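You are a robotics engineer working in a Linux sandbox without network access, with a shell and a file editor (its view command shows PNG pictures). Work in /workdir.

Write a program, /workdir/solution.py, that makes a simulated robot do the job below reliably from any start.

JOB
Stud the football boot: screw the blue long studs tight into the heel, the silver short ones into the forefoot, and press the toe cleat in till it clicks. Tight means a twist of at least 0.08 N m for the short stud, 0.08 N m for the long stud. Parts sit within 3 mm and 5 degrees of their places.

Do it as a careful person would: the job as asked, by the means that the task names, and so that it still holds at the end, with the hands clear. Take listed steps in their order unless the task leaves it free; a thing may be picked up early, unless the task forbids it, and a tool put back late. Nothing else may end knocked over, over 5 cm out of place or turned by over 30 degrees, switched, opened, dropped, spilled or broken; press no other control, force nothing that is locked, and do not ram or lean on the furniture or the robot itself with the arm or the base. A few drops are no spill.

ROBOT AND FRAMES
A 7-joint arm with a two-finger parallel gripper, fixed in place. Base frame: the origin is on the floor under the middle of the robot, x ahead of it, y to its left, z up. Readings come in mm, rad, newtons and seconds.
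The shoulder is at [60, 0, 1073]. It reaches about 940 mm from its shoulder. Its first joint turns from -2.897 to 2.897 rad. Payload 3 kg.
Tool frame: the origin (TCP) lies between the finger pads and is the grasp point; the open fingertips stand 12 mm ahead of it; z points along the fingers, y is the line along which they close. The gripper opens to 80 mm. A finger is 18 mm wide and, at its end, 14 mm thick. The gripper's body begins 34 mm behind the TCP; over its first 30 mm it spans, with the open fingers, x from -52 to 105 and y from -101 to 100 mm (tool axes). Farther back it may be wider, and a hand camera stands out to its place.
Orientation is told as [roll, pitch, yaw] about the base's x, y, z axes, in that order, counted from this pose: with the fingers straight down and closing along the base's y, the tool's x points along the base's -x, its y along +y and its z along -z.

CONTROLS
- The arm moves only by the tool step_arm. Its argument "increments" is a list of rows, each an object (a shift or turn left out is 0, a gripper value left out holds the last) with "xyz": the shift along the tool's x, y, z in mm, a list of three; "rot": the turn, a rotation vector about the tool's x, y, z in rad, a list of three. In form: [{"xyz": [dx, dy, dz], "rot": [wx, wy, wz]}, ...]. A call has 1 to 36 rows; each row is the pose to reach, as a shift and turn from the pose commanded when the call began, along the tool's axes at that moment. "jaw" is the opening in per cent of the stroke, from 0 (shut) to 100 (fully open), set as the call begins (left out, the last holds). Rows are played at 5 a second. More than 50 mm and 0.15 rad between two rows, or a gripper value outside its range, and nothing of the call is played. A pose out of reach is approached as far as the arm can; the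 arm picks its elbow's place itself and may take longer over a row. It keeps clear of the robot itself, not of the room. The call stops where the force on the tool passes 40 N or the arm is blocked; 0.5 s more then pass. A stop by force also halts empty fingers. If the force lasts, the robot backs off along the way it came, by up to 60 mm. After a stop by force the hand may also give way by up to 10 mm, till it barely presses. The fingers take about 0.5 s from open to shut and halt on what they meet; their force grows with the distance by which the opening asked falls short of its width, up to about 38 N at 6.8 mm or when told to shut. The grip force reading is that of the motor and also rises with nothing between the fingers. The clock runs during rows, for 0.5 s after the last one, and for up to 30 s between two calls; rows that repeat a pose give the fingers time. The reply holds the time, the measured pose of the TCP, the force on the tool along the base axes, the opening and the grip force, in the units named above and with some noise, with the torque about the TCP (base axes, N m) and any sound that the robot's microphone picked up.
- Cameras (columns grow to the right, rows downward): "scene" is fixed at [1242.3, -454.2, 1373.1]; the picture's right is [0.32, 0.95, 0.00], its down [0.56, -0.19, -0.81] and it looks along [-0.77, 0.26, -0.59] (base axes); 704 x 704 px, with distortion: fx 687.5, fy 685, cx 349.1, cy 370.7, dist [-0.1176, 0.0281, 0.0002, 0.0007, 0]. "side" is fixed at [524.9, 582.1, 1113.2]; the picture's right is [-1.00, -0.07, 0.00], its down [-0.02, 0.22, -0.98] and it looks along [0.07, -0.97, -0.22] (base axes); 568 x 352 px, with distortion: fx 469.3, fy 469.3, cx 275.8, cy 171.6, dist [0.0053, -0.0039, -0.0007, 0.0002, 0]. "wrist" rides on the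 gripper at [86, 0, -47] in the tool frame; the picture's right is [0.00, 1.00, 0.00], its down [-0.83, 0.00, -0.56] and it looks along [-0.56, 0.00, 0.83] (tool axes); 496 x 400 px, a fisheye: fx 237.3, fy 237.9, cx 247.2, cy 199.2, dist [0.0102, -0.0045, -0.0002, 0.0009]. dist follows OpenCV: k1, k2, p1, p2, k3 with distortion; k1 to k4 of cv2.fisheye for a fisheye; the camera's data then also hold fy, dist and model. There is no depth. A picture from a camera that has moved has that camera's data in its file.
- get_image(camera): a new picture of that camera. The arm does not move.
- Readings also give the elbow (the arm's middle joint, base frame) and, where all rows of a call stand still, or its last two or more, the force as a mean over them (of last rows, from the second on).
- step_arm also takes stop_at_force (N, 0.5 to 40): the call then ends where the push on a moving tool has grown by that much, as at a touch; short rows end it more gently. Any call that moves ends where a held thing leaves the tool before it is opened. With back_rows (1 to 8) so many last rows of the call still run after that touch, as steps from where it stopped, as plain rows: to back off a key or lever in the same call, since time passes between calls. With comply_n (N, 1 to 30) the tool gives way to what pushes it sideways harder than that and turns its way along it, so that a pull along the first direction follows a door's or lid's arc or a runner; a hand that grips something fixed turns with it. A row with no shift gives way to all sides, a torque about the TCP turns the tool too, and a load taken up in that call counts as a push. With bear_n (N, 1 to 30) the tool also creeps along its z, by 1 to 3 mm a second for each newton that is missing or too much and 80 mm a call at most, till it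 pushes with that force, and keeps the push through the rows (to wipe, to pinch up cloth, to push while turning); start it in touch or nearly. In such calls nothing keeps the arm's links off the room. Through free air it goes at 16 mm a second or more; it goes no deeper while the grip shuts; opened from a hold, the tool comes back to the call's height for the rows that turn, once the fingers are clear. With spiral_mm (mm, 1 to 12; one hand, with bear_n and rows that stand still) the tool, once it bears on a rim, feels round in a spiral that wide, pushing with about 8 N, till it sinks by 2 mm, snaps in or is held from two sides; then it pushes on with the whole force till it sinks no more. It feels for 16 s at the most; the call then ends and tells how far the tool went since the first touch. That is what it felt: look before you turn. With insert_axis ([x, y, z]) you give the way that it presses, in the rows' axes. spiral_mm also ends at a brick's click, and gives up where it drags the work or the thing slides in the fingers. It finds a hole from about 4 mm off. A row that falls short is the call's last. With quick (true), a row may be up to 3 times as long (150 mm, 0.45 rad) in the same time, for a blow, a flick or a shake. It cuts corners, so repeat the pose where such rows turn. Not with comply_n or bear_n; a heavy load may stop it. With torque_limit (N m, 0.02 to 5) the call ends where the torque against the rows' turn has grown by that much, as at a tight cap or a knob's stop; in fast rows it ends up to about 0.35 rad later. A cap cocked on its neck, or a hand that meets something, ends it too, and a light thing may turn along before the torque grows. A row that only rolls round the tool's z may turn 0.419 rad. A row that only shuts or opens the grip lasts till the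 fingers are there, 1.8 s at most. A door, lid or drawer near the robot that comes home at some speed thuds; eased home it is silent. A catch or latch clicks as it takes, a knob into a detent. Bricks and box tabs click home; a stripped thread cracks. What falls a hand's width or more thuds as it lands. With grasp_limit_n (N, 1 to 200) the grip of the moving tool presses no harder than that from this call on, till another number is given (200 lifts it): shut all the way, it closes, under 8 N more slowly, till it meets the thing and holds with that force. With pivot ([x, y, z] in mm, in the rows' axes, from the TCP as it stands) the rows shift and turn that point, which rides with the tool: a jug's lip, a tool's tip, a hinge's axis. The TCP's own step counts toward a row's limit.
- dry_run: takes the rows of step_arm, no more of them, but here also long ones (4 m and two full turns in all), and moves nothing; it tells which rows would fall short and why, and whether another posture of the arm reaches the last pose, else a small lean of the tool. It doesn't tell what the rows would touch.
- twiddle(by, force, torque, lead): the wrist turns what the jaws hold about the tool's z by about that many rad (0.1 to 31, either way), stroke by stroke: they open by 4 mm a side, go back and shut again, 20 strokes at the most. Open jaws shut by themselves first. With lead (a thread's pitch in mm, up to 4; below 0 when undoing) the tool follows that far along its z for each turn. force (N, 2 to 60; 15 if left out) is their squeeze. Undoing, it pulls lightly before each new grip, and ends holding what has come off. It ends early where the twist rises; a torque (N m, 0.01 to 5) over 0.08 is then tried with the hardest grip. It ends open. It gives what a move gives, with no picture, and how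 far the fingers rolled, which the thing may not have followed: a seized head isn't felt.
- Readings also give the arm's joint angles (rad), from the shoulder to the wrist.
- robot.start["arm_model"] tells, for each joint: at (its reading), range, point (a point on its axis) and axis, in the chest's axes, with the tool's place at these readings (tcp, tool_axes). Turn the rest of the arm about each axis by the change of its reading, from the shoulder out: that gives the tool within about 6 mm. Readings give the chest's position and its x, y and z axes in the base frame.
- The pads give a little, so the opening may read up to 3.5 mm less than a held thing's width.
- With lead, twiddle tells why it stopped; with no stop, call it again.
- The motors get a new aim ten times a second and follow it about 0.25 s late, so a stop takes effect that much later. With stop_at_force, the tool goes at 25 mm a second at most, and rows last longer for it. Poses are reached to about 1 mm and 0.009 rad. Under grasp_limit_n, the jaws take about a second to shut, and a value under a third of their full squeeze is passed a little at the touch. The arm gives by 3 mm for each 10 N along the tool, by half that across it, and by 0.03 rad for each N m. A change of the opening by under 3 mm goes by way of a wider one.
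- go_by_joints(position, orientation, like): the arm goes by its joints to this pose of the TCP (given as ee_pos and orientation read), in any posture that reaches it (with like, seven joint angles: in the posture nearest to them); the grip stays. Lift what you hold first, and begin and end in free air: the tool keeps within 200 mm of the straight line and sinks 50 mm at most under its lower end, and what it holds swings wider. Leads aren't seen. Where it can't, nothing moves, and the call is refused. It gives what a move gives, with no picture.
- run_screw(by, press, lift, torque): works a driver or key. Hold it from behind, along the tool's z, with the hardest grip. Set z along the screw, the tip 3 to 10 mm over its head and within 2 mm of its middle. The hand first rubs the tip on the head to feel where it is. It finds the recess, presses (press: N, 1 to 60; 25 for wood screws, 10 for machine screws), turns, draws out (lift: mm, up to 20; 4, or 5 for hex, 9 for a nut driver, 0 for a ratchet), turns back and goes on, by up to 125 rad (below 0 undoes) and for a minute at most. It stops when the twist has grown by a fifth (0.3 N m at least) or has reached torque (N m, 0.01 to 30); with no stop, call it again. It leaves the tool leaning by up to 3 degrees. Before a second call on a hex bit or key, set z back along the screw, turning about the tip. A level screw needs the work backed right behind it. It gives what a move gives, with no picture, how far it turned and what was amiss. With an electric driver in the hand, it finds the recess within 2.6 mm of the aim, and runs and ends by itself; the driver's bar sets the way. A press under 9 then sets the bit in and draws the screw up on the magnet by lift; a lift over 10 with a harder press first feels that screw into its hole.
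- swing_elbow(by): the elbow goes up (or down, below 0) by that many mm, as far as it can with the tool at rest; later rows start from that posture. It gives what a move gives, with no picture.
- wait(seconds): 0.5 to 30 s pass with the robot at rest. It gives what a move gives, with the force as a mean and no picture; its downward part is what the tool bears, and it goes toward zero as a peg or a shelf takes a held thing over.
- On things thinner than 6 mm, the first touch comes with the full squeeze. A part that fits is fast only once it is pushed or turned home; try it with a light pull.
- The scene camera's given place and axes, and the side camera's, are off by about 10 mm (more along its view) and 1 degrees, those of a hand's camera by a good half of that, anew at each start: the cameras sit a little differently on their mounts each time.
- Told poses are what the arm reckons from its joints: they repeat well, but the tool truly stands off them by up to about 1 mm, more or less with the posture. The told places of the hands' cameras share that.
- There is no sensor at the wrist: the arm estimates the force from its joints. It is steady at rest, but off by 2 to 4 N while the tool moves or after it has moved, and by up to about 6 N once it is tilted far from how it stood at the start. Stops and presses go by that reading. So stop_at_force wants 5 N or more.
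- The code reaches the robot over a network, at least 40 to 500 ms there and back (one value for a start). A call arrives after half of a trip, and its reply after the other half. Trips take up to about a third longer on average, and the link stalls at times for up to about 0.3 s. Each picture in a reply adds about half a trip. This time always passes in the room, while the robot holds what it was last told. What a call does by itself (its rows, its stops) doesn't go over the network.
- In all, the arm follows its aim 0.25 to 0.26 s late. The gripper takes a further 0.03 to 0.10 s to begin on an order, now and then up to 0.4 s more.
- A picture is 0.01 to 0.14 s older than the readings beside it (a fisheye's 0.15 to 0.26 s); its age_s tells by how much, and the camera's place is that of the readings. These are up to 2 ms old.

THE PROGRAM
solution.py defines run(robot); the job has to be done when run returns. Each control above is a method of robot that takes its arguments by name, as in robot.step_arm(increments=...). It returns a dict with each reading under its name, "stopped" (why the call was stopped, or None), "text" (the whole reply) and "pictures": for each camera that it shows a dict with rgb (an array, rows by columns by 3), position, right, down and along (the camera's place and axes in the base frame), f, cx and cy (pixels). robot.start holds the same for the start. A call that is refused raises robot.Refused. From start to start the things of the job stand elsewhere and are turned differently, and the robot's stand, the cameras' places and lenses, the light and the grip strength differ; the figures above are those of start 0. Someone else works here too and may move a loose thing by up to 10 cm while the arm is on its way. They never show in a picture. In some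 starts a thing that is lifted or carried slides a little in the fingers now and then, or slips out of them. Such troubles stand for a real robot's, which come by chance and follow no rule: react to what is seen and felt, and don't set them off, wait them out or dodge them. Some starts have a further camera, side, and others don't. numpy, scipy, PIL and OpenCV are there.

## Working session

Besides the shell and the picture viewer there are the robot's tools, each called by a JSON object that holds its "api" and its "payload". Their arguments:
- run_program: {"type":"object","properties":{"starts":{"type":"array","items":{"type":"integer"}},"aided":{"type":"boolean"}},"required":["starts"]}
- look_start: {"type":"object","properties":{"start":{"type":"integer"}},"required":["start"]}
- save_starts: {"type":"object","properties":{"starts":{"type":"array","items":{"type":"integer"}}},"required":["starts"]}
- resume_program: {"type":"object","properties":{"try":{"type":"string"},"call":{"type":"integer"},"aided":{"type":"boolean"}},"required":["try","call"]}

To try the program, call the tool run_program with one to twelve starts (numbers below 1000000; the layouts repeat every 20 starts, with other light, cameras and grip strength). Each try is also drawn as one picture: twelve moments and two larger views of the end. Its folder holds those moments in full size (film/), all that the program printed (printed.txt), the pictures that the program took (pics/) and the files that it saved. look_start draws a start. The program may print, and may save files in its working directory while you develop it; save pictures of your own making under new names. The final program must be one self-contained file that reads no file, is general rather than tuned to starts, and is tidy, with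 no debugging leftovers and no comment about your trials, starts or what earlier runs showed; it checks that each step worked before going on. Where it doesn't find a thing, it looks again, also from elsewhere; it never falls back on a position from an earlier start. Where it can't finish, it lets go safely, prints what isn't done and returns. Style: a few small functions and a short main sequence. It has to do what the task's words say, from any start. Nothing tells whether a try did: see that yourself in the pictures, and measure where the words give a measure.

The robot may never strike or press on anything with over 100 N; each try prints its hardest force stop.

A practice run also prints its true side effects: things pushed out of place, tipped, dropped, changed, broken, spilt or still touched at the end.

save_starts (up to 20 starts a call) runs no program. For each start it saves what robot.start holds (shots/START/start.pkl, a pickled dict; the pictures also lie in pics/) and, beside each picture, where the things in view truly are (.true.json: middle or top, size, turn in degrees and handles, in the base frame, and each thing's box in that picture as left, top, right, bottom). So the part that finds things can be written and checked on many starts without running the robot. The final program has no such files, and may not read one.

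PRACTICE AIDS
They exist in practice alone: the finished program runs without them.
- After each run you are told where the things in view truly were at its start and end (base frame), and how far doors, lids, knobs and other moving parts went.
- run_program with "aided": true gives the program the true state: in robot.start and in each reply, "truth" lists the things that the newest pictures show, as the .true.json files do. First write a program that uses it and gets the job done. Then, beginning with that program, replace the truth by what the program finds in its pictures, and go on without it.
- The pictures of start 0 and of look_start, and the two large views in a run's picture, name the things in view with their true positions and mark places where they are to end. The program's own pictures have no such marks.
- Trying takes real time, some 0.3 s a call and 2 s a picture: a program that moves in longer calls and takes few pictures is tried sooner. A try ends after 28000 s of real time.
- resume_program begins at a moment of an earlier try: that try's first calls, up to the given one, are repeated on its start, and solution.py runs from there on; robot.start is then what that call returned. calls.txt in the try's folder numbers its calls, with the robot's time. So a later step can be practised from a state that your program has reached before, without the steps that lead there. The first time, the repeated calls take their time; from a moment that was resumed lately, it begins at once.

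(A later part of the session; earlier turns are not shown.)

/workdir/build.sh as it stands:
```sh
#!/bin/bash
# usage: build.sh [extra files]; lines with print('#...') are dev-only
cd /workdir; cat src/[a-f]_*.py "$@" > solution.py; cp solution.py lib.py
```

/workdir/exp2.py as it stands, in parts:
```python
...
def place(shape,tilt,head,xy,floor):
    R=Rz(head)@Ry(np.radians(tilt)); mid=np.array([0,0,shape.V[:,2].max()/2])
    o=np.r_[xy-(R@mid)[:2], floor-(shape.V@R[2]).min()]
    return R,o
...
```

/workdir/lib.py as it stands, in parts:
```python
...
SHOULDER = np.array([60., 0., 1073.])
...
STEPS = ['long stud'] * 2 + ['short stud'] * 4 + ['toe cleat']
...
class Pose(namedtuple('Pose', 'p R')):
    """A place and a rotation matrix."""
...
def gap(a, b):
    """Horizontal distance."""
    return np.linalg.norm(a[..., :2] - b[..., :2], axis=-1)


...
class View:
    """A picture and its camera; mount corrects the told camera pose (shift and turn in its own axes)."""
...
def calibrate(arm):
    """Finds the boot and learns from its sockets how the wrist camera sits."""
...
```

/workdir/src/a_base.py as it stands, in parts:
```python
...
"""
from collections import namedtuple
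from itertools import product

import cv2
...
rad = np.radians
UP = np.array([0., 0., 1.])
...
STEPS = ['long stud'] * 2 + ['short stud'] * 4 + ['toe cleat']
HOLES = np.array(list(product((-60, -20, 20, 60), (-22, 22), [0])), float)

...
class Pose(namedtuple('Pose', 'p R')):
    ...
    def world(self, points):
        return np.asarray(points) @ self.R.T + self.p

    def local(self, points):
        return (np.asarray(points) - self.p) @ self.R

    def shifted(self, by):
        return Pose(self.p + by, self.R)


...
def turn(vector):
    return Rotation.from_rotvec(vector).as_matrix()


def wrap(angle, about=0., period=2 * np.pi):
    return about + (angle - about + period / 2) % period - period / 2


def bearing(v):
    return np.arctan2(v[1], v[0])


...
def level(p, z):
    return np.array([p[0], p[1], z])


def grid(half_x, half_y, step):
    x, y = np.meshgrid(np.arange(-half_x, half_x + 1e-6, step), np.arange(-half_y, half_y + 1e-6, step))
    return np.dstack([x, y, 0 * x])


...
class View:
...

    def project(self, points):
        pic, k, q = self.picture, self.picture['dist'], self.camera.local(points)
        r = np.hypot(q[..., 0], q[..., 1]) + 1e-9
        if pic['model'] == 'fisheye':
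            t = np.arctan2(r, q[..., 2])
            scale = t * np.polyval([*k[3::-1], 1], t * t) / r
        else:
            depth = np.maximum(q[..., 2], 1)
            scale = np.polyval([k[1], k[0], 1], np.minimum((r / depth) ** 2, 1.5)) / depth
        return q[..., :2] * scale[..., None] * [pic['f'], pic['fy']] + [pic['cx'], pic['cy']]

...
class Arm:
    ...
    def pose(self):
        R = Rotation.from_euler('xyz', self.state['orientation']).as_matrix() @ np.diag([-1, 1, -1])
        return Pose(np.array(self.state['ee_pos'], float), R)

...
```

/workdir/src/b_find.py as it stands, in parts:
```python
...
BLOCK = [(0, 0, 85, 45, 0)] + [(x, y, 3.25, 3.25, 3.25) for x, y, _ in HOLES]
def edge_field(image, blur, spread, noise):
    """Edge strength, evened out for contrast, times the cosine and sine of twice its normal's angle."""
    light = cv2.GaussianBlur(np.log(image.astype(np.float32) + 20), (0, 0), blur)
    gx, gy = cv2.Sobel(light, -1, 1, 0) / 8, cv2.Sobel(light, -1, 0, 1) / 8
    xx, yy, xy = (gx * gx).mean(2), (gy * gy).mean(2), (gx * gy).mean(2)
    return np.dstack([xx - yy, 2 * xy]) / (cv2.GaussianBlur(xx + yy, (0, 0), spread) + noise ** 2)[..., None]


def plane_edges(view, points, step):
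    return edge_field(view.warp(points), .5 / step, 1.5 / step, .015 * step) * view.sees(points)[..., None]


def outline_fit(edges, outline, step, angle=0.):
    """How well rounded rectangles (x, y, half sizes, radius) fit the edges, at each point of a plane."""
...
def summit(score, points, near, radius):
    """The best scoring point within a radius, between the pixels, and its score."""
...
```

{"api": "run_program", "payload": {"starts": [70,71,72,73,75,76,77,78,79], "aided": true}}

```text
start 70: the program ran to its end; ended at 75 s after 38 calls; force stops 0; side effects: none; picture: runs/024_start70/film.png
truly, at the start (base frame, mm): football boot middle [501.0, 426.0, 792.0], turned -138.0 degrees; short stud middle [685.0, 269.0, 729.0], turned 143.0 degrees; short stud middle [642.0, 204.0, 740.0], turned -45.0 degrees; short stud middle [645.0, 317.0, 729.0], turned -155.0 degrees; short stud middle [699.0, 147.0, 740.0], turned -45.0 degrees; long stud middle [577.0, 263.0, 728.0], turned -19.0 degrees; long stud middle [654.0, 134.0, 732.0], turned -31.0 degrees; toe cleat middle [704.0, 96.0, 730.0], turned 85.0 degrees
truly, at the end (base frame, mm): football boot middle [501.0, 426.0, 792.0], turned -138.0 degrees; short stud middle [685.0, 269.0, 729.0], turned 143.0 degrees; short stud middle [642.0, 204.0, 740.0], turned -45.0 degrees; short stud middle [645.0, 317.0, 729.0], turned -155.0 degrees; short stud middle [699.0, 147.0, 740.0], turned -45.0 degrees; long stud middle [577.0, 263.0, 728.0], turned -19.0 degrees; long stud middle [654.0, 134.0, 732.0], turned -31.0 degrees; toe cleat middle [704.0, 96.0, 730.0], turned 85.0 degrees; stud block middle [672.0, 205.0, 731.0], turned -45.0 degrees; shoe cleaner spray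 trigger middle [948.0, 197.0, 900.0], turned to -0.0 degrees (shut 0.0, open 20.0); sponge middle [919.0, 283.0, 736.0]; shoe cleaner spray middle [976.0, 184.0, 832.0], turned -25.0 degrees; pale buffing brush middle [1029.0, 308.0, 737.0], turned -50.0 degrees; brown dusting brush middle [983.0, 438.0, 737.0], turned 43.0 degrees
truly, parts that move: shoe cleaner spray trigger turns from 0 (shut) to 20 (open) degrees: -0 at the start, -0 to -0 on the way, -0 at the end
#adjust [0.674, 5.028, -10.143, -0.006, -0.007, 0.011, 500.667, 425.224, 865.008, -0.007, -0.001, -0.001, 1.001] 46 0.21
#adjust [0.687, 4.494, -9.397, -0.006, -0.007, 0.011, 500.671, 425.228, 864.096, 0.0, -0.0, 0.0, 1.001] 46 0.21

start 71: the program ran to its end; ended at 70 s after 38 calls; force stops 0; side effects: none; picture: runs/024_start71/film.png
truly, at the start (base frame, mm): football boot middle [150.0, 678.0, 794.0], turned 74.0 degrees; short stud middle [216.0, 454.0, 729.0], turned -90.0 degrees; short stud middle [413.0, 406.0, 729.0], turned -32.0 degrees; short stud middle [327.0, 329.0, 729.0], turned -98.0 degrees; short stud middle [285.0, 521.0, 729.0], turned 37.0 degrees; long stud middle [228.0, 416.0, 732.0], turned -38.0 degrees; long stud middle [263.0, 392.0, 732.0], turned 17.0 degrees; toe cleat middle [298.0, 480.0, 746.0], turned -77.0 degrees; shoe cleaner spray trigger middle [594.0, 409.0, 900.0], turned to -0.0 degrees (shut 0.0, open 20.0); stud block middle [318.0, 417.0, 731.0], turned -45.0 degrees; shoe cleaner spray middle [622.0, 396.0, 832.0], turned -25.0 degrees; sponge middle [565.0, 495.0, 736.0]
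truly, at the end (base frame, mm): football boot middle [150.0, 679.0, 794.0], turned 74.0 degrees; short stud middle [216.0, 454.0, 729.0], turned -90.0 degrees; short stud middle [413.0, 406.0, 729.0], turned -32.0 degrees; short stud middle [327.0, 329.0, 729.0], turned -98.0 degrees; short stud middle [285.0, 521.0, 729.0], turned 37.0 degrees; long stud middle [228.0, 416.0, 732.0], turned -38.0 degrees; long stud middle [263.0, 392.0, 732.0], turned 17.0 degrees; toe cleat middle [298.0, 480.0, 746.0], turned -77.0 degrees; stud block middle [318.0, 417.0, 731.0], turned -45.0 degrees; shoe cleaner spray trigger middle [594.0, 409.0, 900.0], turned to -0.0 degrees (shut 0.0, open 20.0); sponge middle [565.0, 495.0, 736.0]; shoe cleaner spray middle [622.0, 396.0, 832.0], turned -25.0 degrees; pale buffing brush middle [675.0, 520.0, 737.0], turned -50.0 degrees; brown dusting brush middle [629.0, 651.0, 737.0], turned 43.0 degrees
truly, parts that move: shoe cleaner spray trigger turns from 0 (shut) to 20 (open) degrees: -0 at the start, -0 to -0 on the way, -0 at the end
#adjust [1.4, 2.185, 1.333, 0.005, 0.006, -0.003, 149.541, 677.821, 865.035, 0.012, -0.002, 0.026, 1.007] 45 0.36
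#adjust [1.374, 3.021, 0.067, 0.005, 0.006, -0.003, 149.542, 677.822, 866.561, 0.0, -0.0, 0.0, 1.007] 45 0.35

start 72: the program ran to its end; ended at 79 s after 38 calls; force stops 0; side effects: none; picture: runs/024_start72/film.png
truly, at the start (base frame, mm): football boot middle [572.0, 524.0, 792.0], turned 105.0 degrees; short stud middle [857.0, 239.0, 729.0], turned -90.0 degrees; short stud middle [786.0, 315.0, 729.0], turned -140.0 degrees; short stud middle [657.0, 336.0, 729.0], turned -16.0 degrees; short stud middle [806.0, 195.0, 729.0], turned -87.0 degrees; long stud middle [709.0, 228.0, 732.0], turned -101.0 degrees; long stud middle [666.0, 270.0, 732.0], turned -158.0 degrees; toe cleat middle [728.0, 307.0, 746.0], turned -133.0 degrees
truly, at the end (base frame, mm): football boot middle [572.0, 524.0, 792.0], turned 105.0 degrees; short stud middle [857.0, 239.0, 729.0], turned -90.0 degrees; short stud middle [786.0, 315.0, 729.0], turned -140.0 degrees; short stud middle [657.0, 336.0, 729.0], turned -16.0 degrees; short stud middle [806.0, 195.0, 729.0], turned -87.0 degrees; long stud middle [709.0, 228.0, 732.0], turned -101.0 degrees; long stud middle [666.0, 270.0, 732.0], turned -158.0 degrees; toe cleat middle [728.0, 307.0, 746.0], turned -133.0 degrees; stud block middle [742.0, 276.0, 731.0], turned -45.0 degrees; shoe cleaner spray trigger middle [1019.0, 268.0, 900.0], turned to -0.0 degrees (shut 0.0, open 20.0); sponge middle [990.0, 354.0, 736.0]; shoe cleaner spray middle [1047.0, 255.0, 832.0], turned -25.0 degrees; pale buffing brush middle [1100.0, 378.0, 737.0], turned -50.0 degrees; brown dusting brush middle [1054.0, 509.0, 737.0], turned 43.0 degrees
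truly, parts that move: shoe cleaner spray trigger turns from 0 (shut) to 20 (open) degrees: -0 at the start, -0 to -0 on the way, -0 at the end
#adjust [-0.889, 2.502, 0.876, -0.002, 0.006, -0.002, 571.447, 524.239, 865.005, -0.006, 0.001, -0.043, 1.003] 44 0.29
#adjust [-0.899, 1.804, 1.91, -0.002, 0.006, -0.002, 571.448, 524.239, 863.758, 0.0, -0.0, 0.0, 1.003] 44 0.29

start 73: the program ran to its end; ended at 72 s after 38 calls; force stops 0; side effects: none; picture: runs/024_start73/film.png
truly, at the start (base frame, mm): football boot middle [457.0, 419.0, 792.0], turned 9.0 degrees; short stud middle [589.0, 129.0, 729.0], turned 156.0 degrees; short stud middle [655.0, 254.0, 729.0], turned -141.0 degrees; short stud middle [532.0, 208.0, 729.0], turned 32.0 degrees; short stud middle [660.0, 67.0, 729.0], turned -76.0 degrees; long stud middle [581.0, 267.0, 728.0], turned -44.0 degrees; long stud middle [680.0, 214.0, 732.0], turned 32.0 degrees; toe cleat middle [747.0, 180.0, 730.0], turned -81.0 degrees; stud block middle [636.0, 170.0, 731.0], turned -45.0 degrees
truly, at the end (base frame, mm): football boot middle [457.0, 419.0, 792.0], turned 9.0 degrees; short stud middle [589.0, 129.0, 729.0], turned 156.0 degrees; short stud middle [655.0, 254.0, 729.0], turned -141.0 degrees; short stud middle [532.0, 208.0, 729.0], turned 32.0 degrees; short stud middle [660.0, 67.0, 729.0], turned -76.0 degrees; long stud middle [581.0, 267.0, 728.0], turned -44.0 degrees; long stud middle [680.0, 214.0, 732.0], turned 32.0 degrees; toe cleat middle [747.0, 180.0, 730.0], turned -81.0 degrees; stud block middle [636.0, 170.0, 731.0], turned -45.0 degrees; shoe cleaner spray trigger middle [913.0, 161.0, 900.0], turned to -0.0 degrees (shut 0.0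, open 20.0); sponge middle [884.0, 247.0, 736.0]; shoe cleaner spray middle [940.0, 148.0, 832.0], turned -25.0 degrees; pale buffing brush middle [993.0, 272.0, 737.0], turned -50.0 degrees; brown dusting brush middle [948.0, 403.0, 737.0], turned 43.0 degrees
truly, parts that move: shoe cleaner spray trigger turns from 0 (shut) to 20 (open) degrees: -0 at the start, -0 to -0 on the way, -0 at the end
#adjust [4.412, -0.702, -0.388, 0.005, 0.001, 0.003, 456.36, 418.765, 864.999, -0.001, 0.002, 0.042, 0.998] 45 0.18
#adjust [4.42, -0.979, -0.001, 0.005, 0.001, 0.003, 456.366, 418.77, 864.527, -0.0, -0.0, 0.0, 0.998] 45 0.18

start 75: the program ran to its end; ended at 76 s after 38 calls; force stops 0; side effects: none; picture: runs/024_start75/film.png
truly, at the start (base frame, mm): football boot middle [535.0, 393.0, 792.0], turned 21.0 degrees; short stud middle [719.0, 229.0, 729.0], turned -158.0 degrees; short stud middle [756.0, 207.0, 729.0], turned 139.0 degrees; short stud middle [638.0, 164.0, 729.0], turned 104.0 degrees; short stud middle [861.0, 107.0, 729.0], turned -91.0 degrees; long stud middle [668.0, 206.0, 728.0], turned 139.0 degrees; long stud middle [799.0, 168.0, 732.0], turned 138.0 degrees; toe cleat middle [824.0, 156.0, 726.0], turned 139.0 degrees
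truly, at the end (base frame, mm): football boot middle [535.0, 393.0, 792.0], turned 21.0 degrees; short stud middle [719.0, 229.0, 729.0], turned -158.0 degrees; short stud middle [756.0, 207.0, 729.0], turned 139.0 degrees; short stud middle [638.0, 164.0, 729.0], turned 104.0 degrees; short stud middle [861.0, 107.0, 729.0], turned -91.0 degrees; long stud middle [668.0, 206.0, 728.0], turned 139.0 degrees; long stud middle [799.0, 168.0, 732.0], turned 138.0 degrees; toe cleat middle [824.0, 156.0, 726.0], turned 139.0 degrees; stud block middle [741.0, 125.0, 731.0], turned -48.0 degrees; shoe cleaner spray middle [1047.0, 113.0, 832.0], turned -25.0 degrees; sponge middle [990.0, 212.0, 736.0]; pale buffing brush middle [1100.0, 237.0, 737.0], turned -50.0 degrees; brown dusting brush middle [1054.0, 368.0, 737.0], turned 43.0 degrees
truly, parts that move: shoe cleaner spray trigger turns from 0 (shut) to 20 (open) degrees: -0 at the start, -0 to -0 on the way, -0 at the end
#adjust [-2.362, -6.624, 3.032, 0.01, -0.006, -0.003, 533.762, 392.212, 865.01, -0.003, -0.001, -0.056, 0.998] 44 0.15
#adjust [-2.361, -6.792, 3.287, 0.01, -0.006, -0.003, 533.762, 392.211, 864.711, 0.0, 0.0, -0.0, 0.998] 44 0.15

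start 76: the program ran to its end; ended at 70 s after 38 calls; force stops 0; side effects: none; picture: runs/024_start76/film.png
truly, at the start (base frame, mm): football boot middle [376.0, 555.0, 792.0], turned -73.0 degrees; short stud middle [535.0, 478.0, 729.0], turned -56.0 degrees; short stud middle [606.0, 403.0, 740.0], turned -12.0 degrees; short stud middle [645.0, 394.0, 740.0], turned -12.0 degrees; short stud middle [528.0, 357.0, 729.0], turned 69.0 degrees; long stud middle [612.0, 357.0, 732.0], turned -92.0 degrees; long stud middle [664.0, 483.0, 728.0], turned 60.0 degrees; toe cleat middle [768.0, 473.0, 726.0], turned -171.0 degrees
truly, at the end (base frame, mm): football boot middle [376.0, 555.0, 792.0], turned -73.0 degrees; short stud middle [535.0, 478.0, 729.0], turned -56.0 degrees; short stud middle [606.0, 403.0, 740.0], turned -12.0 degrees; short stud middle [645.0, 394.0, 740.0], turned -12.0 degrees; short stud middle [528.0, 357.0, 729.0], turned 69.0 degrees; long stud middle [612.0, 357.0, 732.0], turned -92.0 degrees; long stud middle [664.0, 483.0, 728.0], turned 60.0 degrees; toe cleat middle [768.0, 473.0, 726.0], turned -171.0 degrees; stud block middle [630.0, 420.0, 731.0], turned -12.0 degrees; shoe cleaner spray trigger middle [831.0, 610.0, 900.0], turned to -0.0 degrees (shut 0.0, open 20.0); sponge middle [750.0, 650.0, 736.0]; shoe cleaner spray middle [860.0, 620.0, 832.0], turned 20.0 degrees; pale buffing brush middle [810.0, 745.0, 737.0], turned -5.0 degrees; brown dusting brush middle [685.0, 805.0, 737.0], turned 88.0 degrees
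truly, parts that move: shoe cleaner spray trigger turns from 0 (shut) to 20 (open) degrees: -0 at the start, -0 to -0 on the way, -0 at the end
#adjust [3.792, 2.562, -6.958, -0.003, 0.0, -0.007, 376.614, 555.594, 865.036, -0.001, -0.008, -0.011, 1.0] 45 0.26
#adjust [3.795, 2.62, -7.052, -0.003, 0.0, -0.007, 376.615, 555.595, 865.149, -0.0, 0.0, -0.0, 1.0] 45 0.26

start 77: the program ran to its end; ended at 70 s after 38 calls; force stops 0; side effects: none; picture: runs/024_start77/film.png
truly, at the start (base frame, mm): football boot middle [374.0, 641.0, 792.0], turned 41.0 degrees; short stud middle [496.0, 403.0, 729.0], turned 174.0 degrees; short stud middle [700.0, 370.0, 729.0], turned -127.0 degrees; short stud middle [706.0, 349.0, 729.0], turned 132.0 degrees; short stud middle [690.0, 239.0, 728.0], turned 93.0 degrees; long stud middle [612.0, 245.0, 732.0], turned 99.0 degrees; long stud middle [528.0, 413.0, 732.0], turned -177.0 degrees; toe cleat middle [594.0, 434.0, 730.0], turned -128.0 degrees
truly, at the end (base frame, mm): football boot middle [374.0, 641.0, 792.0], turned 41.0 degrees; short stud middle [496.0, 403.0, 729.0], turned 174.0 degrees; short stud middle [700.0, 370.0, 729.0], turned -127.0 degrees; short stud middle [706.0, 349.0, 729.0], turned 132.0 degrees; short stud middle [690.0, 239.0, 728.0], turned 93.0 degrees; long stud middle [612.0, 245.0, 732.0], turned 99.0 degrees; long stud middle [528.0, 413.0, 732.0], turned -177.0 degrees; toe cleat middle [594.0, 434.0, 730.0], turned -128.0 degrees; stud block middle [601.0, 346.0, 731.0], turned -45.0 degrees; shoe cleaner spray trigger middle [877.0, 338.0, 900.0], turned to -0.0 degrees (shut 0.0, open 20.0); sponge middle [849.0, 424.0, 736.0]; shoe cleaner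 spray middle [905.0, 325.0, 832.0], turned -25.0 degrees; pale buffing brush middle [958.0, 449.0, 737.0], turned -50.0 degrees; brown dusting brush middle [912.0, 580.0, 737.0], turned 43.0 degrees
truly, parts that move: shoe cleaner spray trigger turns from 0 (shut) to 20 (open) degrees: -0 at the start, -0 to -0 on the way, -0 at the end
#adjust [2.449, -2.079, 1.916, -0.004, 0.014, -0.01, 372.681, 640.397, 865.011, 0.002, 0.001, -0.005, 0.993] 43 0.37
#adjust [2.437, -2.057, 1.875, -0.004, 0.014, -0.009, 372.68, 640.399, 865.065, -0.0, 0.0, -0.0, 0.993] 43 0.37

start 78: the program ran to its end; ended at 76 s after 38 calls; force stops 0; side effects: none; picture: runs/024_start78/film.png
truly, at the start (base frame, mm): football boot middle [460.0, 421.0, 792.0], turned 48.0 degrees; short stud middle [515.0, 209.0, 729.0], turned -168.0 degrees; short stud middle [703.0, 163.0, 729.0], turned -57.0 degrees; short stud middle [602.0, 282.0, 729.0], turned 1.0 degrees; short stud middle [594.0, 95.0, 729.0], turned -119.0 degrees; long stud middle [643.0, 237.0, 732.0], turned -120.0 degrees; long stud middle [564.0, 155.0, 732.0], turned -67.0 degrees; toe cleat middle [542.0, 246.0, 746.0], turned -131.0 degrees; stud block middle [597.0, 202.0, 731.0], turned -51.0 degrees
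truly, at the end (base frame, mm): football boot middle [460.0, 421.0, 792.0], turned 48.0 degrees; short stud middle [515.0, 209.0, 729.0], turned -168.0 degrees; short stud middle [703.0, 163.0, 729.0], turned -57.0 degrees; short stud middle [602.0, 282.0, 729.0], turned 1.0 degrees; short stud middle [594.0, 95.0, 729.0], turned -119.0 degrees; long stud middle [643.0, 237.0, 732.0], turned -120.0 degrees; long stud middle [564.0, 155.0, 732.0], turned -67.0 degrees; toe cleat middle [542.0, 246.0, 746.0], turned -131.0 degrees; stud block middle [597.0, 202.0, 731.0], turned -51.0 degrees; shoe cleaner spray trigger middle [877.0, 197.0, 900.0], turned to -0.0 degrees (shut 0.0, open 20.0); sponge middle [848.0, 283.0, 736.0]; shoe cleaner spray middle [905.0, 184.0, 832.0], turned -25.0 degrees; pale buffing brush middle [958.0, 308.0, 737.0], turned -50.0 degrees; brown dusting brush middle [912.0, 439.0, 737.0], turned 43.0 degrees
truly, parts that move: shoe cleaner spray trigger turns from 0 (shut) to 20 (open) degrees: -0 at the start, -0 to -0 on the way, -0 at the end
#adjust [3.923, 0.252, -15.011, 0.003, -0.007, -0.0, 459.451, 421.66, 864.994, 0.0, 0.001, -0.001, 0.995] 48 0.24
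#adjust [3.906, -0.042, -14.616, 0.003, -0.007, -0.0, 459.455, 421.664, 864.519, -0.0, 0.0, 0.0, 0.995] 48 0.25

start 79: the program ran to its end; ended at 76 s after 38 calls; force stops 0; side effects: none; picture: runs/024_start79/film.png
truly, at the start (base frame, mm): football boot middle [36.0, 702.0, 792.0], turned 58.0 degrees; short stud middle [114.0, 561.0, 729.0], turned 23.0 degrees; short stud middle [288.0, 466.0, 729.0], turned -75.0 degrees; short stud middle [216.0, 386.0, 729.0], turned 13.0 degrees; short stud middle [253.0, 419.0, 729.0], turned -15.0 degrees; long stud middle [179.0, 589.0, 728.0], turned 94.0 degrees; long stud middle [79.0, 506.0, 732.0], turned -121.0 degrees; toe cleat middle [282.0, 531.0, 730.0], turned -69.0 degrees; shoe cleaner spray trigger middle [453.0, 480.0, 900.0], turned to -0.0 degrees (shut 0.0, open 20.0); shoe cleaner spray middle [481.0, 467.0, 832.0], turned -25.0 degrees; stud block middle [177.0, 488.0, 731.0], turned -45.0 degrees
truly, at the end (base frame, mm): football boot middle [36.0, 702.0, 792.0], turned 58.0 degrees; short stud middle [114.0, 561.0, 729.0], turned 23.0 degrees; short stud middle [288.0, 466.0, 729.0], turned -75.0 degrees; short stud middle [216.0, 386.0, 729.0], turned 13.0 degrees; short stud middle [253.0, 419.0, 729.0], turned -15.0 degrees; long stud middle [179.0, 589.0, 728.0], turned 94.0 degrees; long stud middle [79.0, 506.0, 732.0], turned -121.0 degrees; toe cleat middle [282.0, 531.0, 730.0], turned -69.0 degrees; stud block middle [177.0, 488.0, 731.0], turned -45.0 degrees; shoe cleaner spray trigger middle [453.0, 480.0, 900.0], turned to -0.0 degrees (shut 0.0, open 20.0); sponge middle [424.0, 566.0, 736.0]; shoe cleaner spray middle [481.0, 467.0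, 832.0], turned -25.0 degrees; pale buffing brush middle [534.0, 590.0, 737.0], turned -50.0 degrees; brown dusting brush middle [488.0, 721.0, 737.0], turned 43.0 degrees
truly, parts that move: shoe cleaner spray trigger turns from 0 (shut) to 20 (open) degrees: -0 at the start, -0 to -0 on the way, -0 at the end
#adjust [-1.375, -1.401, -1.112, -0.006, 0.001, 0.001, 34.686, 703.13, 864.996, 0.001, -0.001, -0.034, 0.999] 43 0.16
#adjust [-1.376, -1.403, -1.111, -0.006, 0.001, 0.001, 34.686, 703.13, 864.995, -0.0, 0.0, 0.0, 0.999] 43 0.16
```

```bash
cd /workdir
cat > ds.py <<'E'
import pickle,glob,json
from lib import *
def load(s):
    d=pickle.load(open(sorted(glob.glob(f'runs/02[234]_start{s}/log.pkl'))[-1],'rb'))
    d['views']=[View(l['pic'],d['mount']) for l in d['log'][-4:]]
    d['boot']=Pose(*d['boot']); d['block']=Pose(*d['block'])
    T={}
    for l in d['log']:
        for t in l['truth'] or []:
            T[(t['name'],tuple(np.round(np.array(t.get('centre',[0,0,0]))/15)))]=t
    d['truth']=list(T.values())
    d['parts']=[t for t in d['log'][-1]['truth'] if t['name'] in STEPS]
    return d
E
python3 -c "
from ds import *
for s in range(60,80):
    d=load(s); print(s,len(d['parts']),[(t['name'][0],t['tilt'],int(gap(np.array(t['centre']),SHOULDER))) for t in d['parts']])
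print(d['parts'][0])
ims=[]
for s in (60,66,74):
    d=load(s); ims.append(np.hstack([v.rgb for v in d['views']]))
cv2.imwrite('v/a.png',np.vstack(ims)[:,:,::-1])
"
```

```text
60 7 [('s', 0, 801), ('s', 0, 685), ('s', 0, 740), ('s', 180, 794), ('l', 0, 752), ('l', 107, 831), ('t', 0, 688)]
61 7 [('s', 0, 572), ('s', 0, 494), ('s', 180, 676), ('s', 0, 547), ('l', 0, 566), ('l', 107, 619), ('t', 0, 644)]
62 7 [('s', 0, 600), ('s', 0, 699), ('s', 0, 623), ('s', 0, 703), ('l', 0, 608), ('l', 107, 527), ('t', 0, 614)]
63 7 [('s', 0, 701), ('s', 0, 630), ('s', 0, 711), ('s', 0, 746), ('l', 0, 600), ('l', 107, 675), ('t', 0, 729)]
64 7 [('s', 0, 609), ('s', 0, 594), ('s', 0, 509), ('s', 122, 538), ('l', 107, 582), ('l', 107, 654), ('t', 0, 527)]
65 7 [('s', 0, 528), ('s', 0, 432), ('s', 0, 436), ('s', 122, 561), ('l', 0, 553), ('l', 0, 419), ('t', 0, 534)]
66 7 [('s', 0, 693), ('s', 0, 692), ('s', 0, 731), ('s', 0, 793), ('l', 90, 648), ('l', 0, 742), ('t', 0, 782)]
67 7 [('s', 0, 685), ('s', 0, 719), ('s', 0, 598), ('s', 180, 705), ('l', 107, 729), ('l', 0, 683), ('t', 0, 578)]
68 7 [('s', 122, 634), ('s', 0, 618), ('s', 0, 698), ('s', 122, 661), ('l', 0, 697), ('l', 107, 609), ('t', 0, 753)]
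69 7 [('s', 0, 758), ('s', 90, 783), ('s', 0, 732), ('s', 122, 673), ('l', 0, 790), ('l', 107, 684), ('t', 0, 830)]
70 7 [('s', 0, 680), ('s', 0, 616), ('s', 0, 665), ('s', 0, 655), ('l', 90, 580), ('l', 0, 608), ('t', 0, 651)]
71 7 [('s', 0, 480), ('s', 0, 538), ('s', 0, 423), ('s', 0, 567), ('l', 0, 448), ('l', 0, 441), ('t', 0, 535)]
72 7 [('s', 122, 832), ('s', 0, 791), ('s', 0, 685), ('s', 0, 771), ('l', 0, 687), ('l', 0, 663), ('t', 0, 735)]
73 7 [('s', 0, 544), ('s', 122, 646), ('s', 0, 515), ('s', 0, 603), ('l', 107, 585), ('l', 0, 655), ('t', 180, 710)]
74 7 [('s', 0, 712), ('s', 90, 871), ('s', 0, 671), ('s', 0, 706), ('l', 0, 767), ('l', 0, 768), ('t', 0, 730)]
75 7 [('s', 0, 697), ('s', 0, 726), ('s', 0, 600), ('s', 0, 808), ('l', 107, 641), ('l', 0, 757), ('t', 90, 779)]
76 7 [('s', 0, 673), ('s', 0, 678), ('s', 0, 705), ('s', 0, 588), ('l', 0, 657), ('l', 107, 773), ('t', 90, 851)]
77 7 [('s', 180, 593), ('s', 122, 739), ('s', 180, 734), ('s', 40, 673), ('l', 0, 603), ('l', 0, 624), ('t', 0, 688)]
78 7 [('s', 0, 500), ('s', 0, 663), ('s', 0, 610), ('s', 122, 542), ('l', 0, 629), ('l', 0, 527), ('t', 0, 541)]
79 7 [('s', 0, 563), ('s', 0, 518), ('s', 0, 416), ('s', 0, 461), ('l', 107, 600), ('l', 0, 506), ('t', 180, 575)]
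{'name': 'short stud', 'centre': [114.0, 561.0, 729.0], 'size': [16.0, 19.0, 18.0], 'yaw': 23.0, 'tilt': 0, 'foot_top_z': [720.0, 738.0]}
```

View /workdir/v/a.png

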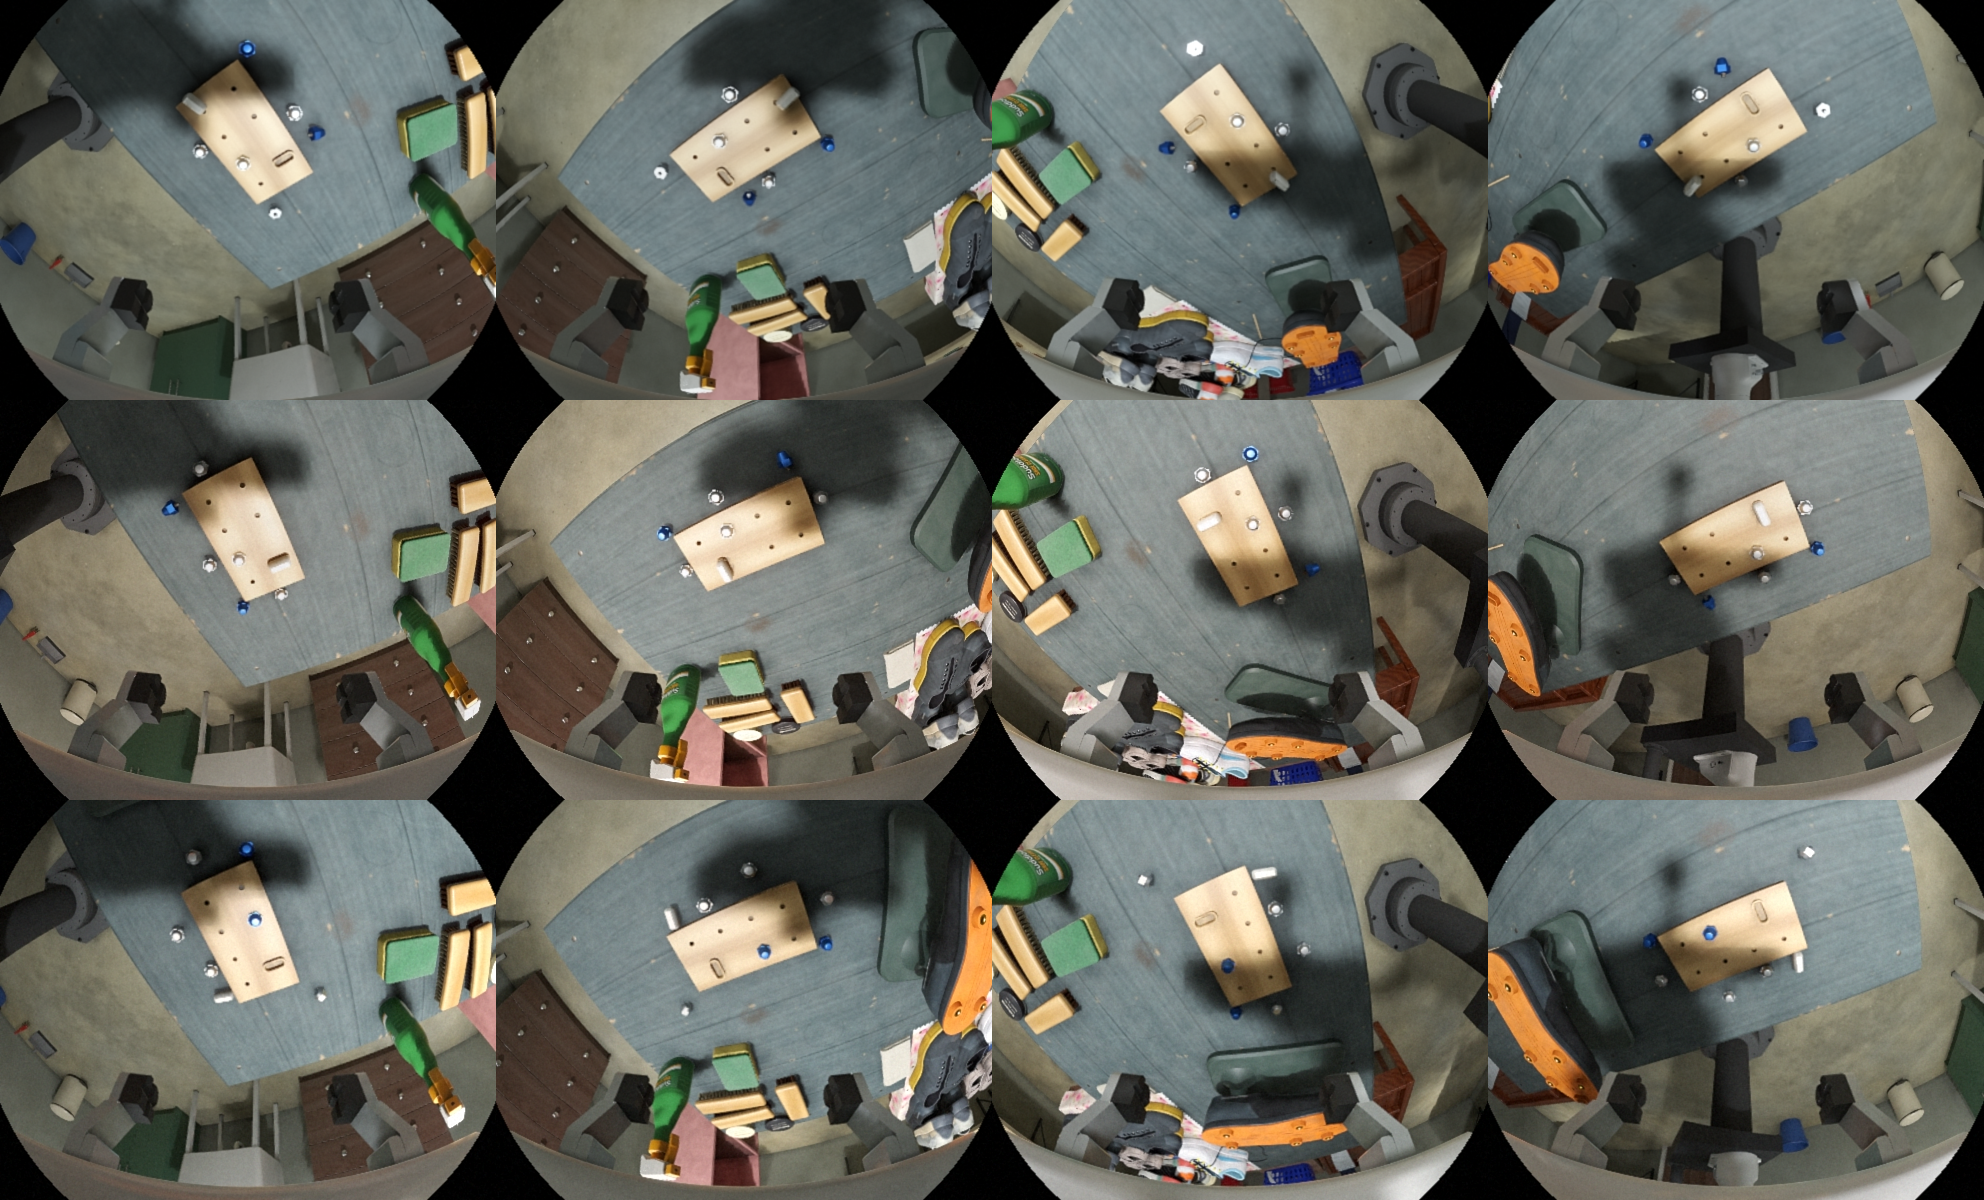

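```bash
cd /workdir && ls runs/017_start4 runs/017_start4/pics | head -20; cat runs/017_start4/printed.txt | cut -c1-400 | head -30
cat > src/c_parts.py <<'E'


# ---------------------------------------------------------------- the studs and the cleat

FOOT = 9.5  # from a part's origin, where it is held, down to the end of its pin or tongue
Part = namedtuple('Part', 'kind tilt pose floor score fit')


def ring(height, radius, half_x=0., half_y=0., n=24):
    angles = (np.arange(n) + .5) * 2 * np.pi / n
    x, y = np.cos(angles), np.sin(angles)
    return np.c_[radius * x + half_x * np.sign(x), radius * y + half_y * np.sign(y), np.full(n, height - FOOT)]


class Shape:
    """Convex pieces, each spanned by rings, and the tilts in degrees at which the whole can rest."""

    def __init__(self, rests, *pieces):
        self.rests, self.corners = rests, np.vstack([np.vstack(rings) for rings in pieces])
        hulls, bits = [ConvexHull(np.vstack(rings)) for rings in pieces], []
        self.faces = [np.unique(hull.equations.round(6), axis=0) for hull in hulls]
        for piece, hull in enumerate(hulls):
            for (i, corner), j in np.ndenumerate(hull.neighbors):
                left, right = hull.equations[[i, j], :3]
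                if j > i and left @ right < .9995:
                    a, b = hull.points[np.delete(hull.simplices[i], corner)]
                    n = int(np.linalg.norm(b - a) / 1.5) + 1
                    bits += [(a + (b - a) * (k + .5) / n, (b - a) / n, left, right, piece) for k in range(n)]
        self.middle, self.along, self.left, self.right, self.piece = map(np.array, zip(*bits))
        self.sharp = (self.left * self.right).sum(1) < .87

    def edges(self, eye):
        """Middles and extents of the bits of edge that show from a place."""
        left, right = self.left @ eye > 0, self.right @ eye > 0
        shown = np.flatnonzero((left != right) | left & right & self.sharp)
        for piece, faces in enumerate(self.faces):
            slope = faces[:, :3] @ eye + 1e-9
            meets = -(self.middle[shown] @ faces[:, :3].T + faces[:, 3] + .02) / slope
            missed = np.maximum(meets[:, slope < 0].max(1), 0) > meets[:, slope > 0].min(1)
            shown = shown[missed | (self.piece[shown] == piece)]
        return self.middle[shown], self.along[shown]

    def resting(self, tilt, heading, point):
        R = turn(heading * UP) @ turn([0, rad(tilt), 0])
        return Pose(point - (self.corners @ R[2]).min() * UP, R)


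def stud(length, lying):
    return Shape((0, 40, 90, lying, 180), [ring(0, 2.4, n=12), ring(5.5, 2.4, n=12)],
                 [ring(5.5, 9.24, n=6), ring(13.5, 9.24, n=6)], [ring(13.5, 7.9), ring(length, 5)])


SHAPES = {'long stud': stud(23.5, 107), 'short stud': stud(18.5, 122), 'toe cleat': Shape(
    (0, 90, 180), [ring(0, 1.5, .7, 8.9, 16), ring(1.2, 1.8, 1, 9.2, 16), ring(6, 1.8, 1, 9.2, 16)],
    [ring(6, 3.3, 2.7, 10.7, 16), ring(15, 3.3, 2.7, 10.7, 16), ring(20, .5, 2.7, 10.5, 16)])}


def match(shape, pose, views, shifts, floor=-np.inf):
    """The best of a grid of shifts by the pictures' edges: its score, its score per pixel and the pose."""
    total = length = 0
    for view in views:
        middle, along = shape.edges(pose.local(view.camera.p))
        middle, along = pose.world(middle), along @ pose.R.T
        start, end = (view.project((middle + half * along)[middle[:, 2] > floor]) for half in (-.5, .5))
        pixels, angle = (start + end) / 2, 2 * bearing((end - start).T)
        crowd = np.exp(-((pixels[:, None] - pixels) ** 2).sum(2) / 8) * np.cos(angle[:, None] - angle).clip(0)
        weight = gap(start, end) / np.maximum(1, crowd @ gap(start, end) / 5)
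        moves = view.project(pose.p + shifts.reshape(-1, 1, 3)) - view.project(pose.p)
        edges = cv2.remap(view.edges, np.float32(pixels + moves), None, cv2.INTER_LINEAR)
        agree = (-edges[..., 0] * np.cos(angle) - edges[..., 1] * np.sin(angle)).clip(-.5, 1.6)
        score = ((agree - .45) @ weight).reshape(shifts.shape[:2])
        total, length = total + (score + cv2.dilate(score, np.ones((3, 3)))) / 2, length + weight.sum()
    return total.max(), total.max() / length + .45, pose.shifted(shifts.reshape(-1, 3)[total.argmax()])


def fit_part(kind, tilt, point, views, floor):
    """The part of this kind and tilt, with its lowest point near the given one, that fits the pictures best."""
    shape = SHAPES[kind]
    headings = rad(np.arange(0, 360 if tilt % 180 else 180 if kind == 'toe cleat' else 60, 12))
    for shifts in (grid(6, 6, 1), grid(1.4, 1.4, .35)):
        (score, fit, pose), heading = max(
            ((match(shape, shape.resting(tilt, h, point), views, shifts, floor - .2), h) for h in headings),
            key=lambda found: found[0][0])
        point, headings = level(pose.p, point[2]), heading + rad(np.arange(-9, 10, 3))
    return Part(kind, tilt, pose, floor, score, fit)
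E
python3 - <<'E'
import re
s=open('/workdir/src/a_base.py').read()
s=s.replace("from collections import namedtuple\n","from collections import namedtuple\nfrom functools import cached_property\n")
s=s.replace("""    def project(self, points):
        pic""","""    @cached_property
    def edges(self):
        return edge_field(self.rgb, .8, 2.5, .012)

    def project(self, points):
        pic""")
s=s.replace("HOLES = np.array(list(product((-60, -20, 20, 60), (-22, 22), [0])), float)","HOLES = np.array([[-60, -22, 0], [-20, -22, 0], [20, -22, 0], [60, -22, 0], [-60, 22, 0], [-20, 22, 0.]])")
open('/workdir/src/a_base.py','w').write(s)
E
./build.sh
cat > t1.py <<'E'
from ds import *
import time
def fit_block(views, block, angles):
    plane = grid(125, 85, 1)
    edges = sum(plane_edges(view, block.world(plane), 1) for view in views) / len(views)
    found = [(*summit(outline_fit(edges, BLOCK, 1, a), plane, np.zeros(2), 25), a) for a in rad(angles)]
    p, score, a = max(found, key=lambda f: f[1])
    return Pose(block.world(p), turn(a * UP) @ block.R), score, sorted(f[1] for f in found if abs(f[2]-a)>1)[-1:]
out={}
for s in range(60,80):
    d=load(s); t=[t for t in d['truth'] if t['name']=='stud block'][0]; t0=time.time()
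    b,sc,o=fit_block(d['views'],d['block'],np.add.outer([0,180],np.arange(-8,9,1)).ravel())
    print(s,(b.p-t['centre'])[:2].round(1),round(np.degrees(wrap(bearing(b.R[:,0])-rad(t['yaw']))),1),round(sc,2),np.round(o,2),'raw',(d['block'].p-t['centre'])[:2].round(),round(np.degrees(wrap(bearing(d['block'].R[:,0])-rad(t['yaw']),0,np.pi))),round(time.time()-t0,1))
    out[s]=tuple(b)
pickle.dump(out,open('blocks.pkl','wb'))
E
python3 t1.py
```

```text
runs/017_start4:
calls.txt
film
film.png
pics
printed.txt
solution.py

runs/017_start4/pics:
150_wrist.json
150_wrist.png
157_wrist.json
157_wrist.png
158_wrist.json
158_wrist.png
161_wrist.json
161_wrist.png
162_wrist.json
162_wrist.png
165_wrist.json
clock: 246.3 | ee_pos: [635.0, 29.1, 880.6] | orientation: [0.061, 0.087, -2.409] | contact_force: [-1.6, -1.0, 0.8] | wrist_torque: [0.15, -0.02, -0.01] | gripper_width: 25.9 | gripper_force: 0.0 | fingers rolled: 14.992 | strokes: 6
([636.0, 29.0, 874.0], 0, 132.0) ([553.0, -14.0, 792.0], 0, -136.0)
clock: 305.8 | ee_pos: [633.9, 29.1, 881.4] | orientation: [0.085, 0.031, -1.724] | contact_force: [-2.0, -2.0, 0.5] | wrist_torque: [0.22, -0.13, -0.06] | gripper_width: 25.6 | gripper_force: 0.0 | fingers rolled: 14.992 | strokes: 6
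([636.0, 29.0, 872.0], 0, -9.0) ([553.0, -14.0, 792.0], 0, -136.0)
clock: 368.7 | ee_pos: [634.0, 28.7, 880.5] | orientation: [-0.061, -0.059, 0.887] | contact_force: [-1.0, -0.7, 0.2] | wrist_torque: [0.03, -0.05, -0.14] | gripper_width: 25.6 | gripper_force: 0.1 | fingers rolled: 8.535 | strokes: 8 | stopped: the twist at the wrist rose to the torque asked for
([636.0, 29.0, 871.0], 0, -88.0) ([553.0, -14.0, 792.0], 0, -136.0)
0.1 clock: 388.9 | ee_pos: [635.6, 29.0, 878.6] | orientation: [-0.001, -0.005, 0.021] | contact_force: [-0.8, -2.1, 1.7] | wrist_torque: [0.13, -0.01, -0.04] | gripper_width: 25.9 | gripper_force: 0.2 | fingers rolled: 0.035 | strokes: 2 | stopped: the twist at the wrist rose to the torque asked for
([636.0, 29.0, 871.0], 0, -88.0) ([553.0, -14.0, 792.0], 0, -136.0)
0.15 clock: 407.0 | ee_pos: [636.4, 29.2, 878.7] | orientation: [-0.005, 0.005, 0.0] | contact_force: [-1.1, -1.5, 0.7] | wrist_torque: [0.16, -0.03, 0.14] | gripper_width: 25.9 | gripper_force: 0.1 | fingers rolled: 0.035 | strokes: 2 | stopped: the twist at the wrist rose to the torque asked for
([636.0, 29.0, 871.0], 0, -88.0) ([553.0, -14.0, 792.0], 0, -136.0)
0.25 clock: 434.0 | ee_pos: [635.5, 28.8, 878.1] | orientation: [0.0, 0.0, -0.859] | contact_force: [-0.9, -1.1, 0.9] | wrist_torque: [0.1, 0.04, -0.09] | gripper_width: 25.6 | gripper_force: 0.0 | fingers rolled: 3.002 | strokes: 3
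([636.0, 29.0, 871.0], 0, -88.0) ([553.0, -14.0, 792.0], 0, -136.0)
0.4 clock: 460.3 | ee_pos: [635.0, 29.6, 878.4] | orientation: [-0.007, -0.003, -0.855] | contact_force: [-0.9, 0.0, 0.7] | wrist_torque: [-0.02, -0.06, -0.09] | gripper_width: 26.3 | gripper_force: 0.0 | fingers rolled: 3.002 | strokes: 3
([636.0, 29.0, 871.0], 0, -88.0) ([553.0, -14.0, 792.0], 0, -136.0)
0.7 clock: 486.1 | ee_pos: [635.5, 28.9, 879.6] | orientation: [0.002, 0.007, -0.861] | contact_force: [-0.6, -0.7, 1.1] | wrist_torque: [0.13, 0.0, 0.0] | gripper_width: 25.6 | gripper_force: 0.0 | fingers rolled: 3.002 | strokes: 3
([636.0, 29.0, 871.0], 0, -88.0) ([553.0, -14.0, 792.0], 0, -136.0)
1.2 clock: 513.2 | ee_pos: [635.7, 28.4, 877.9] | orientation: [-0.004, -0.014, -0.862] | contact_force: [-1.6, -1.5, 1.2] | wrist_torque: [0.21, -0.11, -0.01] | gripper_width: 25.6 | gripper_force: 0.2 | fingers rolled: 3.002 | strokes: 3
([636.0, 29.0, 871.0], 0, -88.0) ([553.0, -14.0, 792.0], 0, -136.0)
60 [-1.8  0.8] 1.0 1.08 [1.05] raw [-5.  0.] 0 1.8
61 [ 0.4 -1. ] -0.0 1.04 [0.99] raw [-1.  0.] -3 2.0
62 [-2.  -0.1] -0.0 1.3 [1.23] raw [-5. -4.] -3 1.6
63 [ 0.5 -1.3] 0.0 1.3 [1.24] raw [0. 0.] 0 1.8
64 [ 0.5 -0.1] -0.0 1.03 [0.98] raw [0. 0.] 0 1.7
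65 [0.8 0.8] -1.0 1.11 [1.05] raw [6. 0.] -2 1.7
66 [0.9 0.5] -0.0 1.36 [1.29] raw [5. 0.] -6 1.7
67 [ 0.8 -0.3] -0.0 1.23 [1.16] raw [0. 0.] 0 1.7
68 [-0.1 -0.9] -1.0 0.89 [0.85] raw [-1.  2.] 0 1.7
69 [ 0.6 -1. ] 0.0 1.15 [1.09] raw [ 2. -2.] 0 1.7
70 [-1.5 -0.3] -0.0 1.06 [1.03] raw [-2.  0.] -3 1.7
71 [0.6 0.9] -0.0 1.09 [1.04] raw [ 2. -2.] -3 1.7
72 [-0.2  0.9] -0.0 1.06 [1.02] raw [-2. -1.] -3 1.7
73 [ 0. -1.] -0.0 1.14 [1.09] raw [-1. -5.] -3 1.7
74 [0.2 0.6] 0.0 1.23 [1.17] raw [ 1. -2.] -2 1.7
75 [-0.1 -1.1] 0.0 1.32 [1.26] raw [-1. -5.] 0 1.7
76 [ 0.5 -0.1] 0.0 1.08 [1.05] raw [-5.  0.] 0 1.7
77 [-0.8 -0.4] 1.0 1.17 [1.11] raw [-1. -1.] -3 1.7
78 [-0.4  0.5] -0.0 1.11 [1.08] raw [ 3. -2.] -3 1.7
79 [-1.1  0.9] -0.0 1.35 [1.29] raw [-2.  2.] 3 1.7
```

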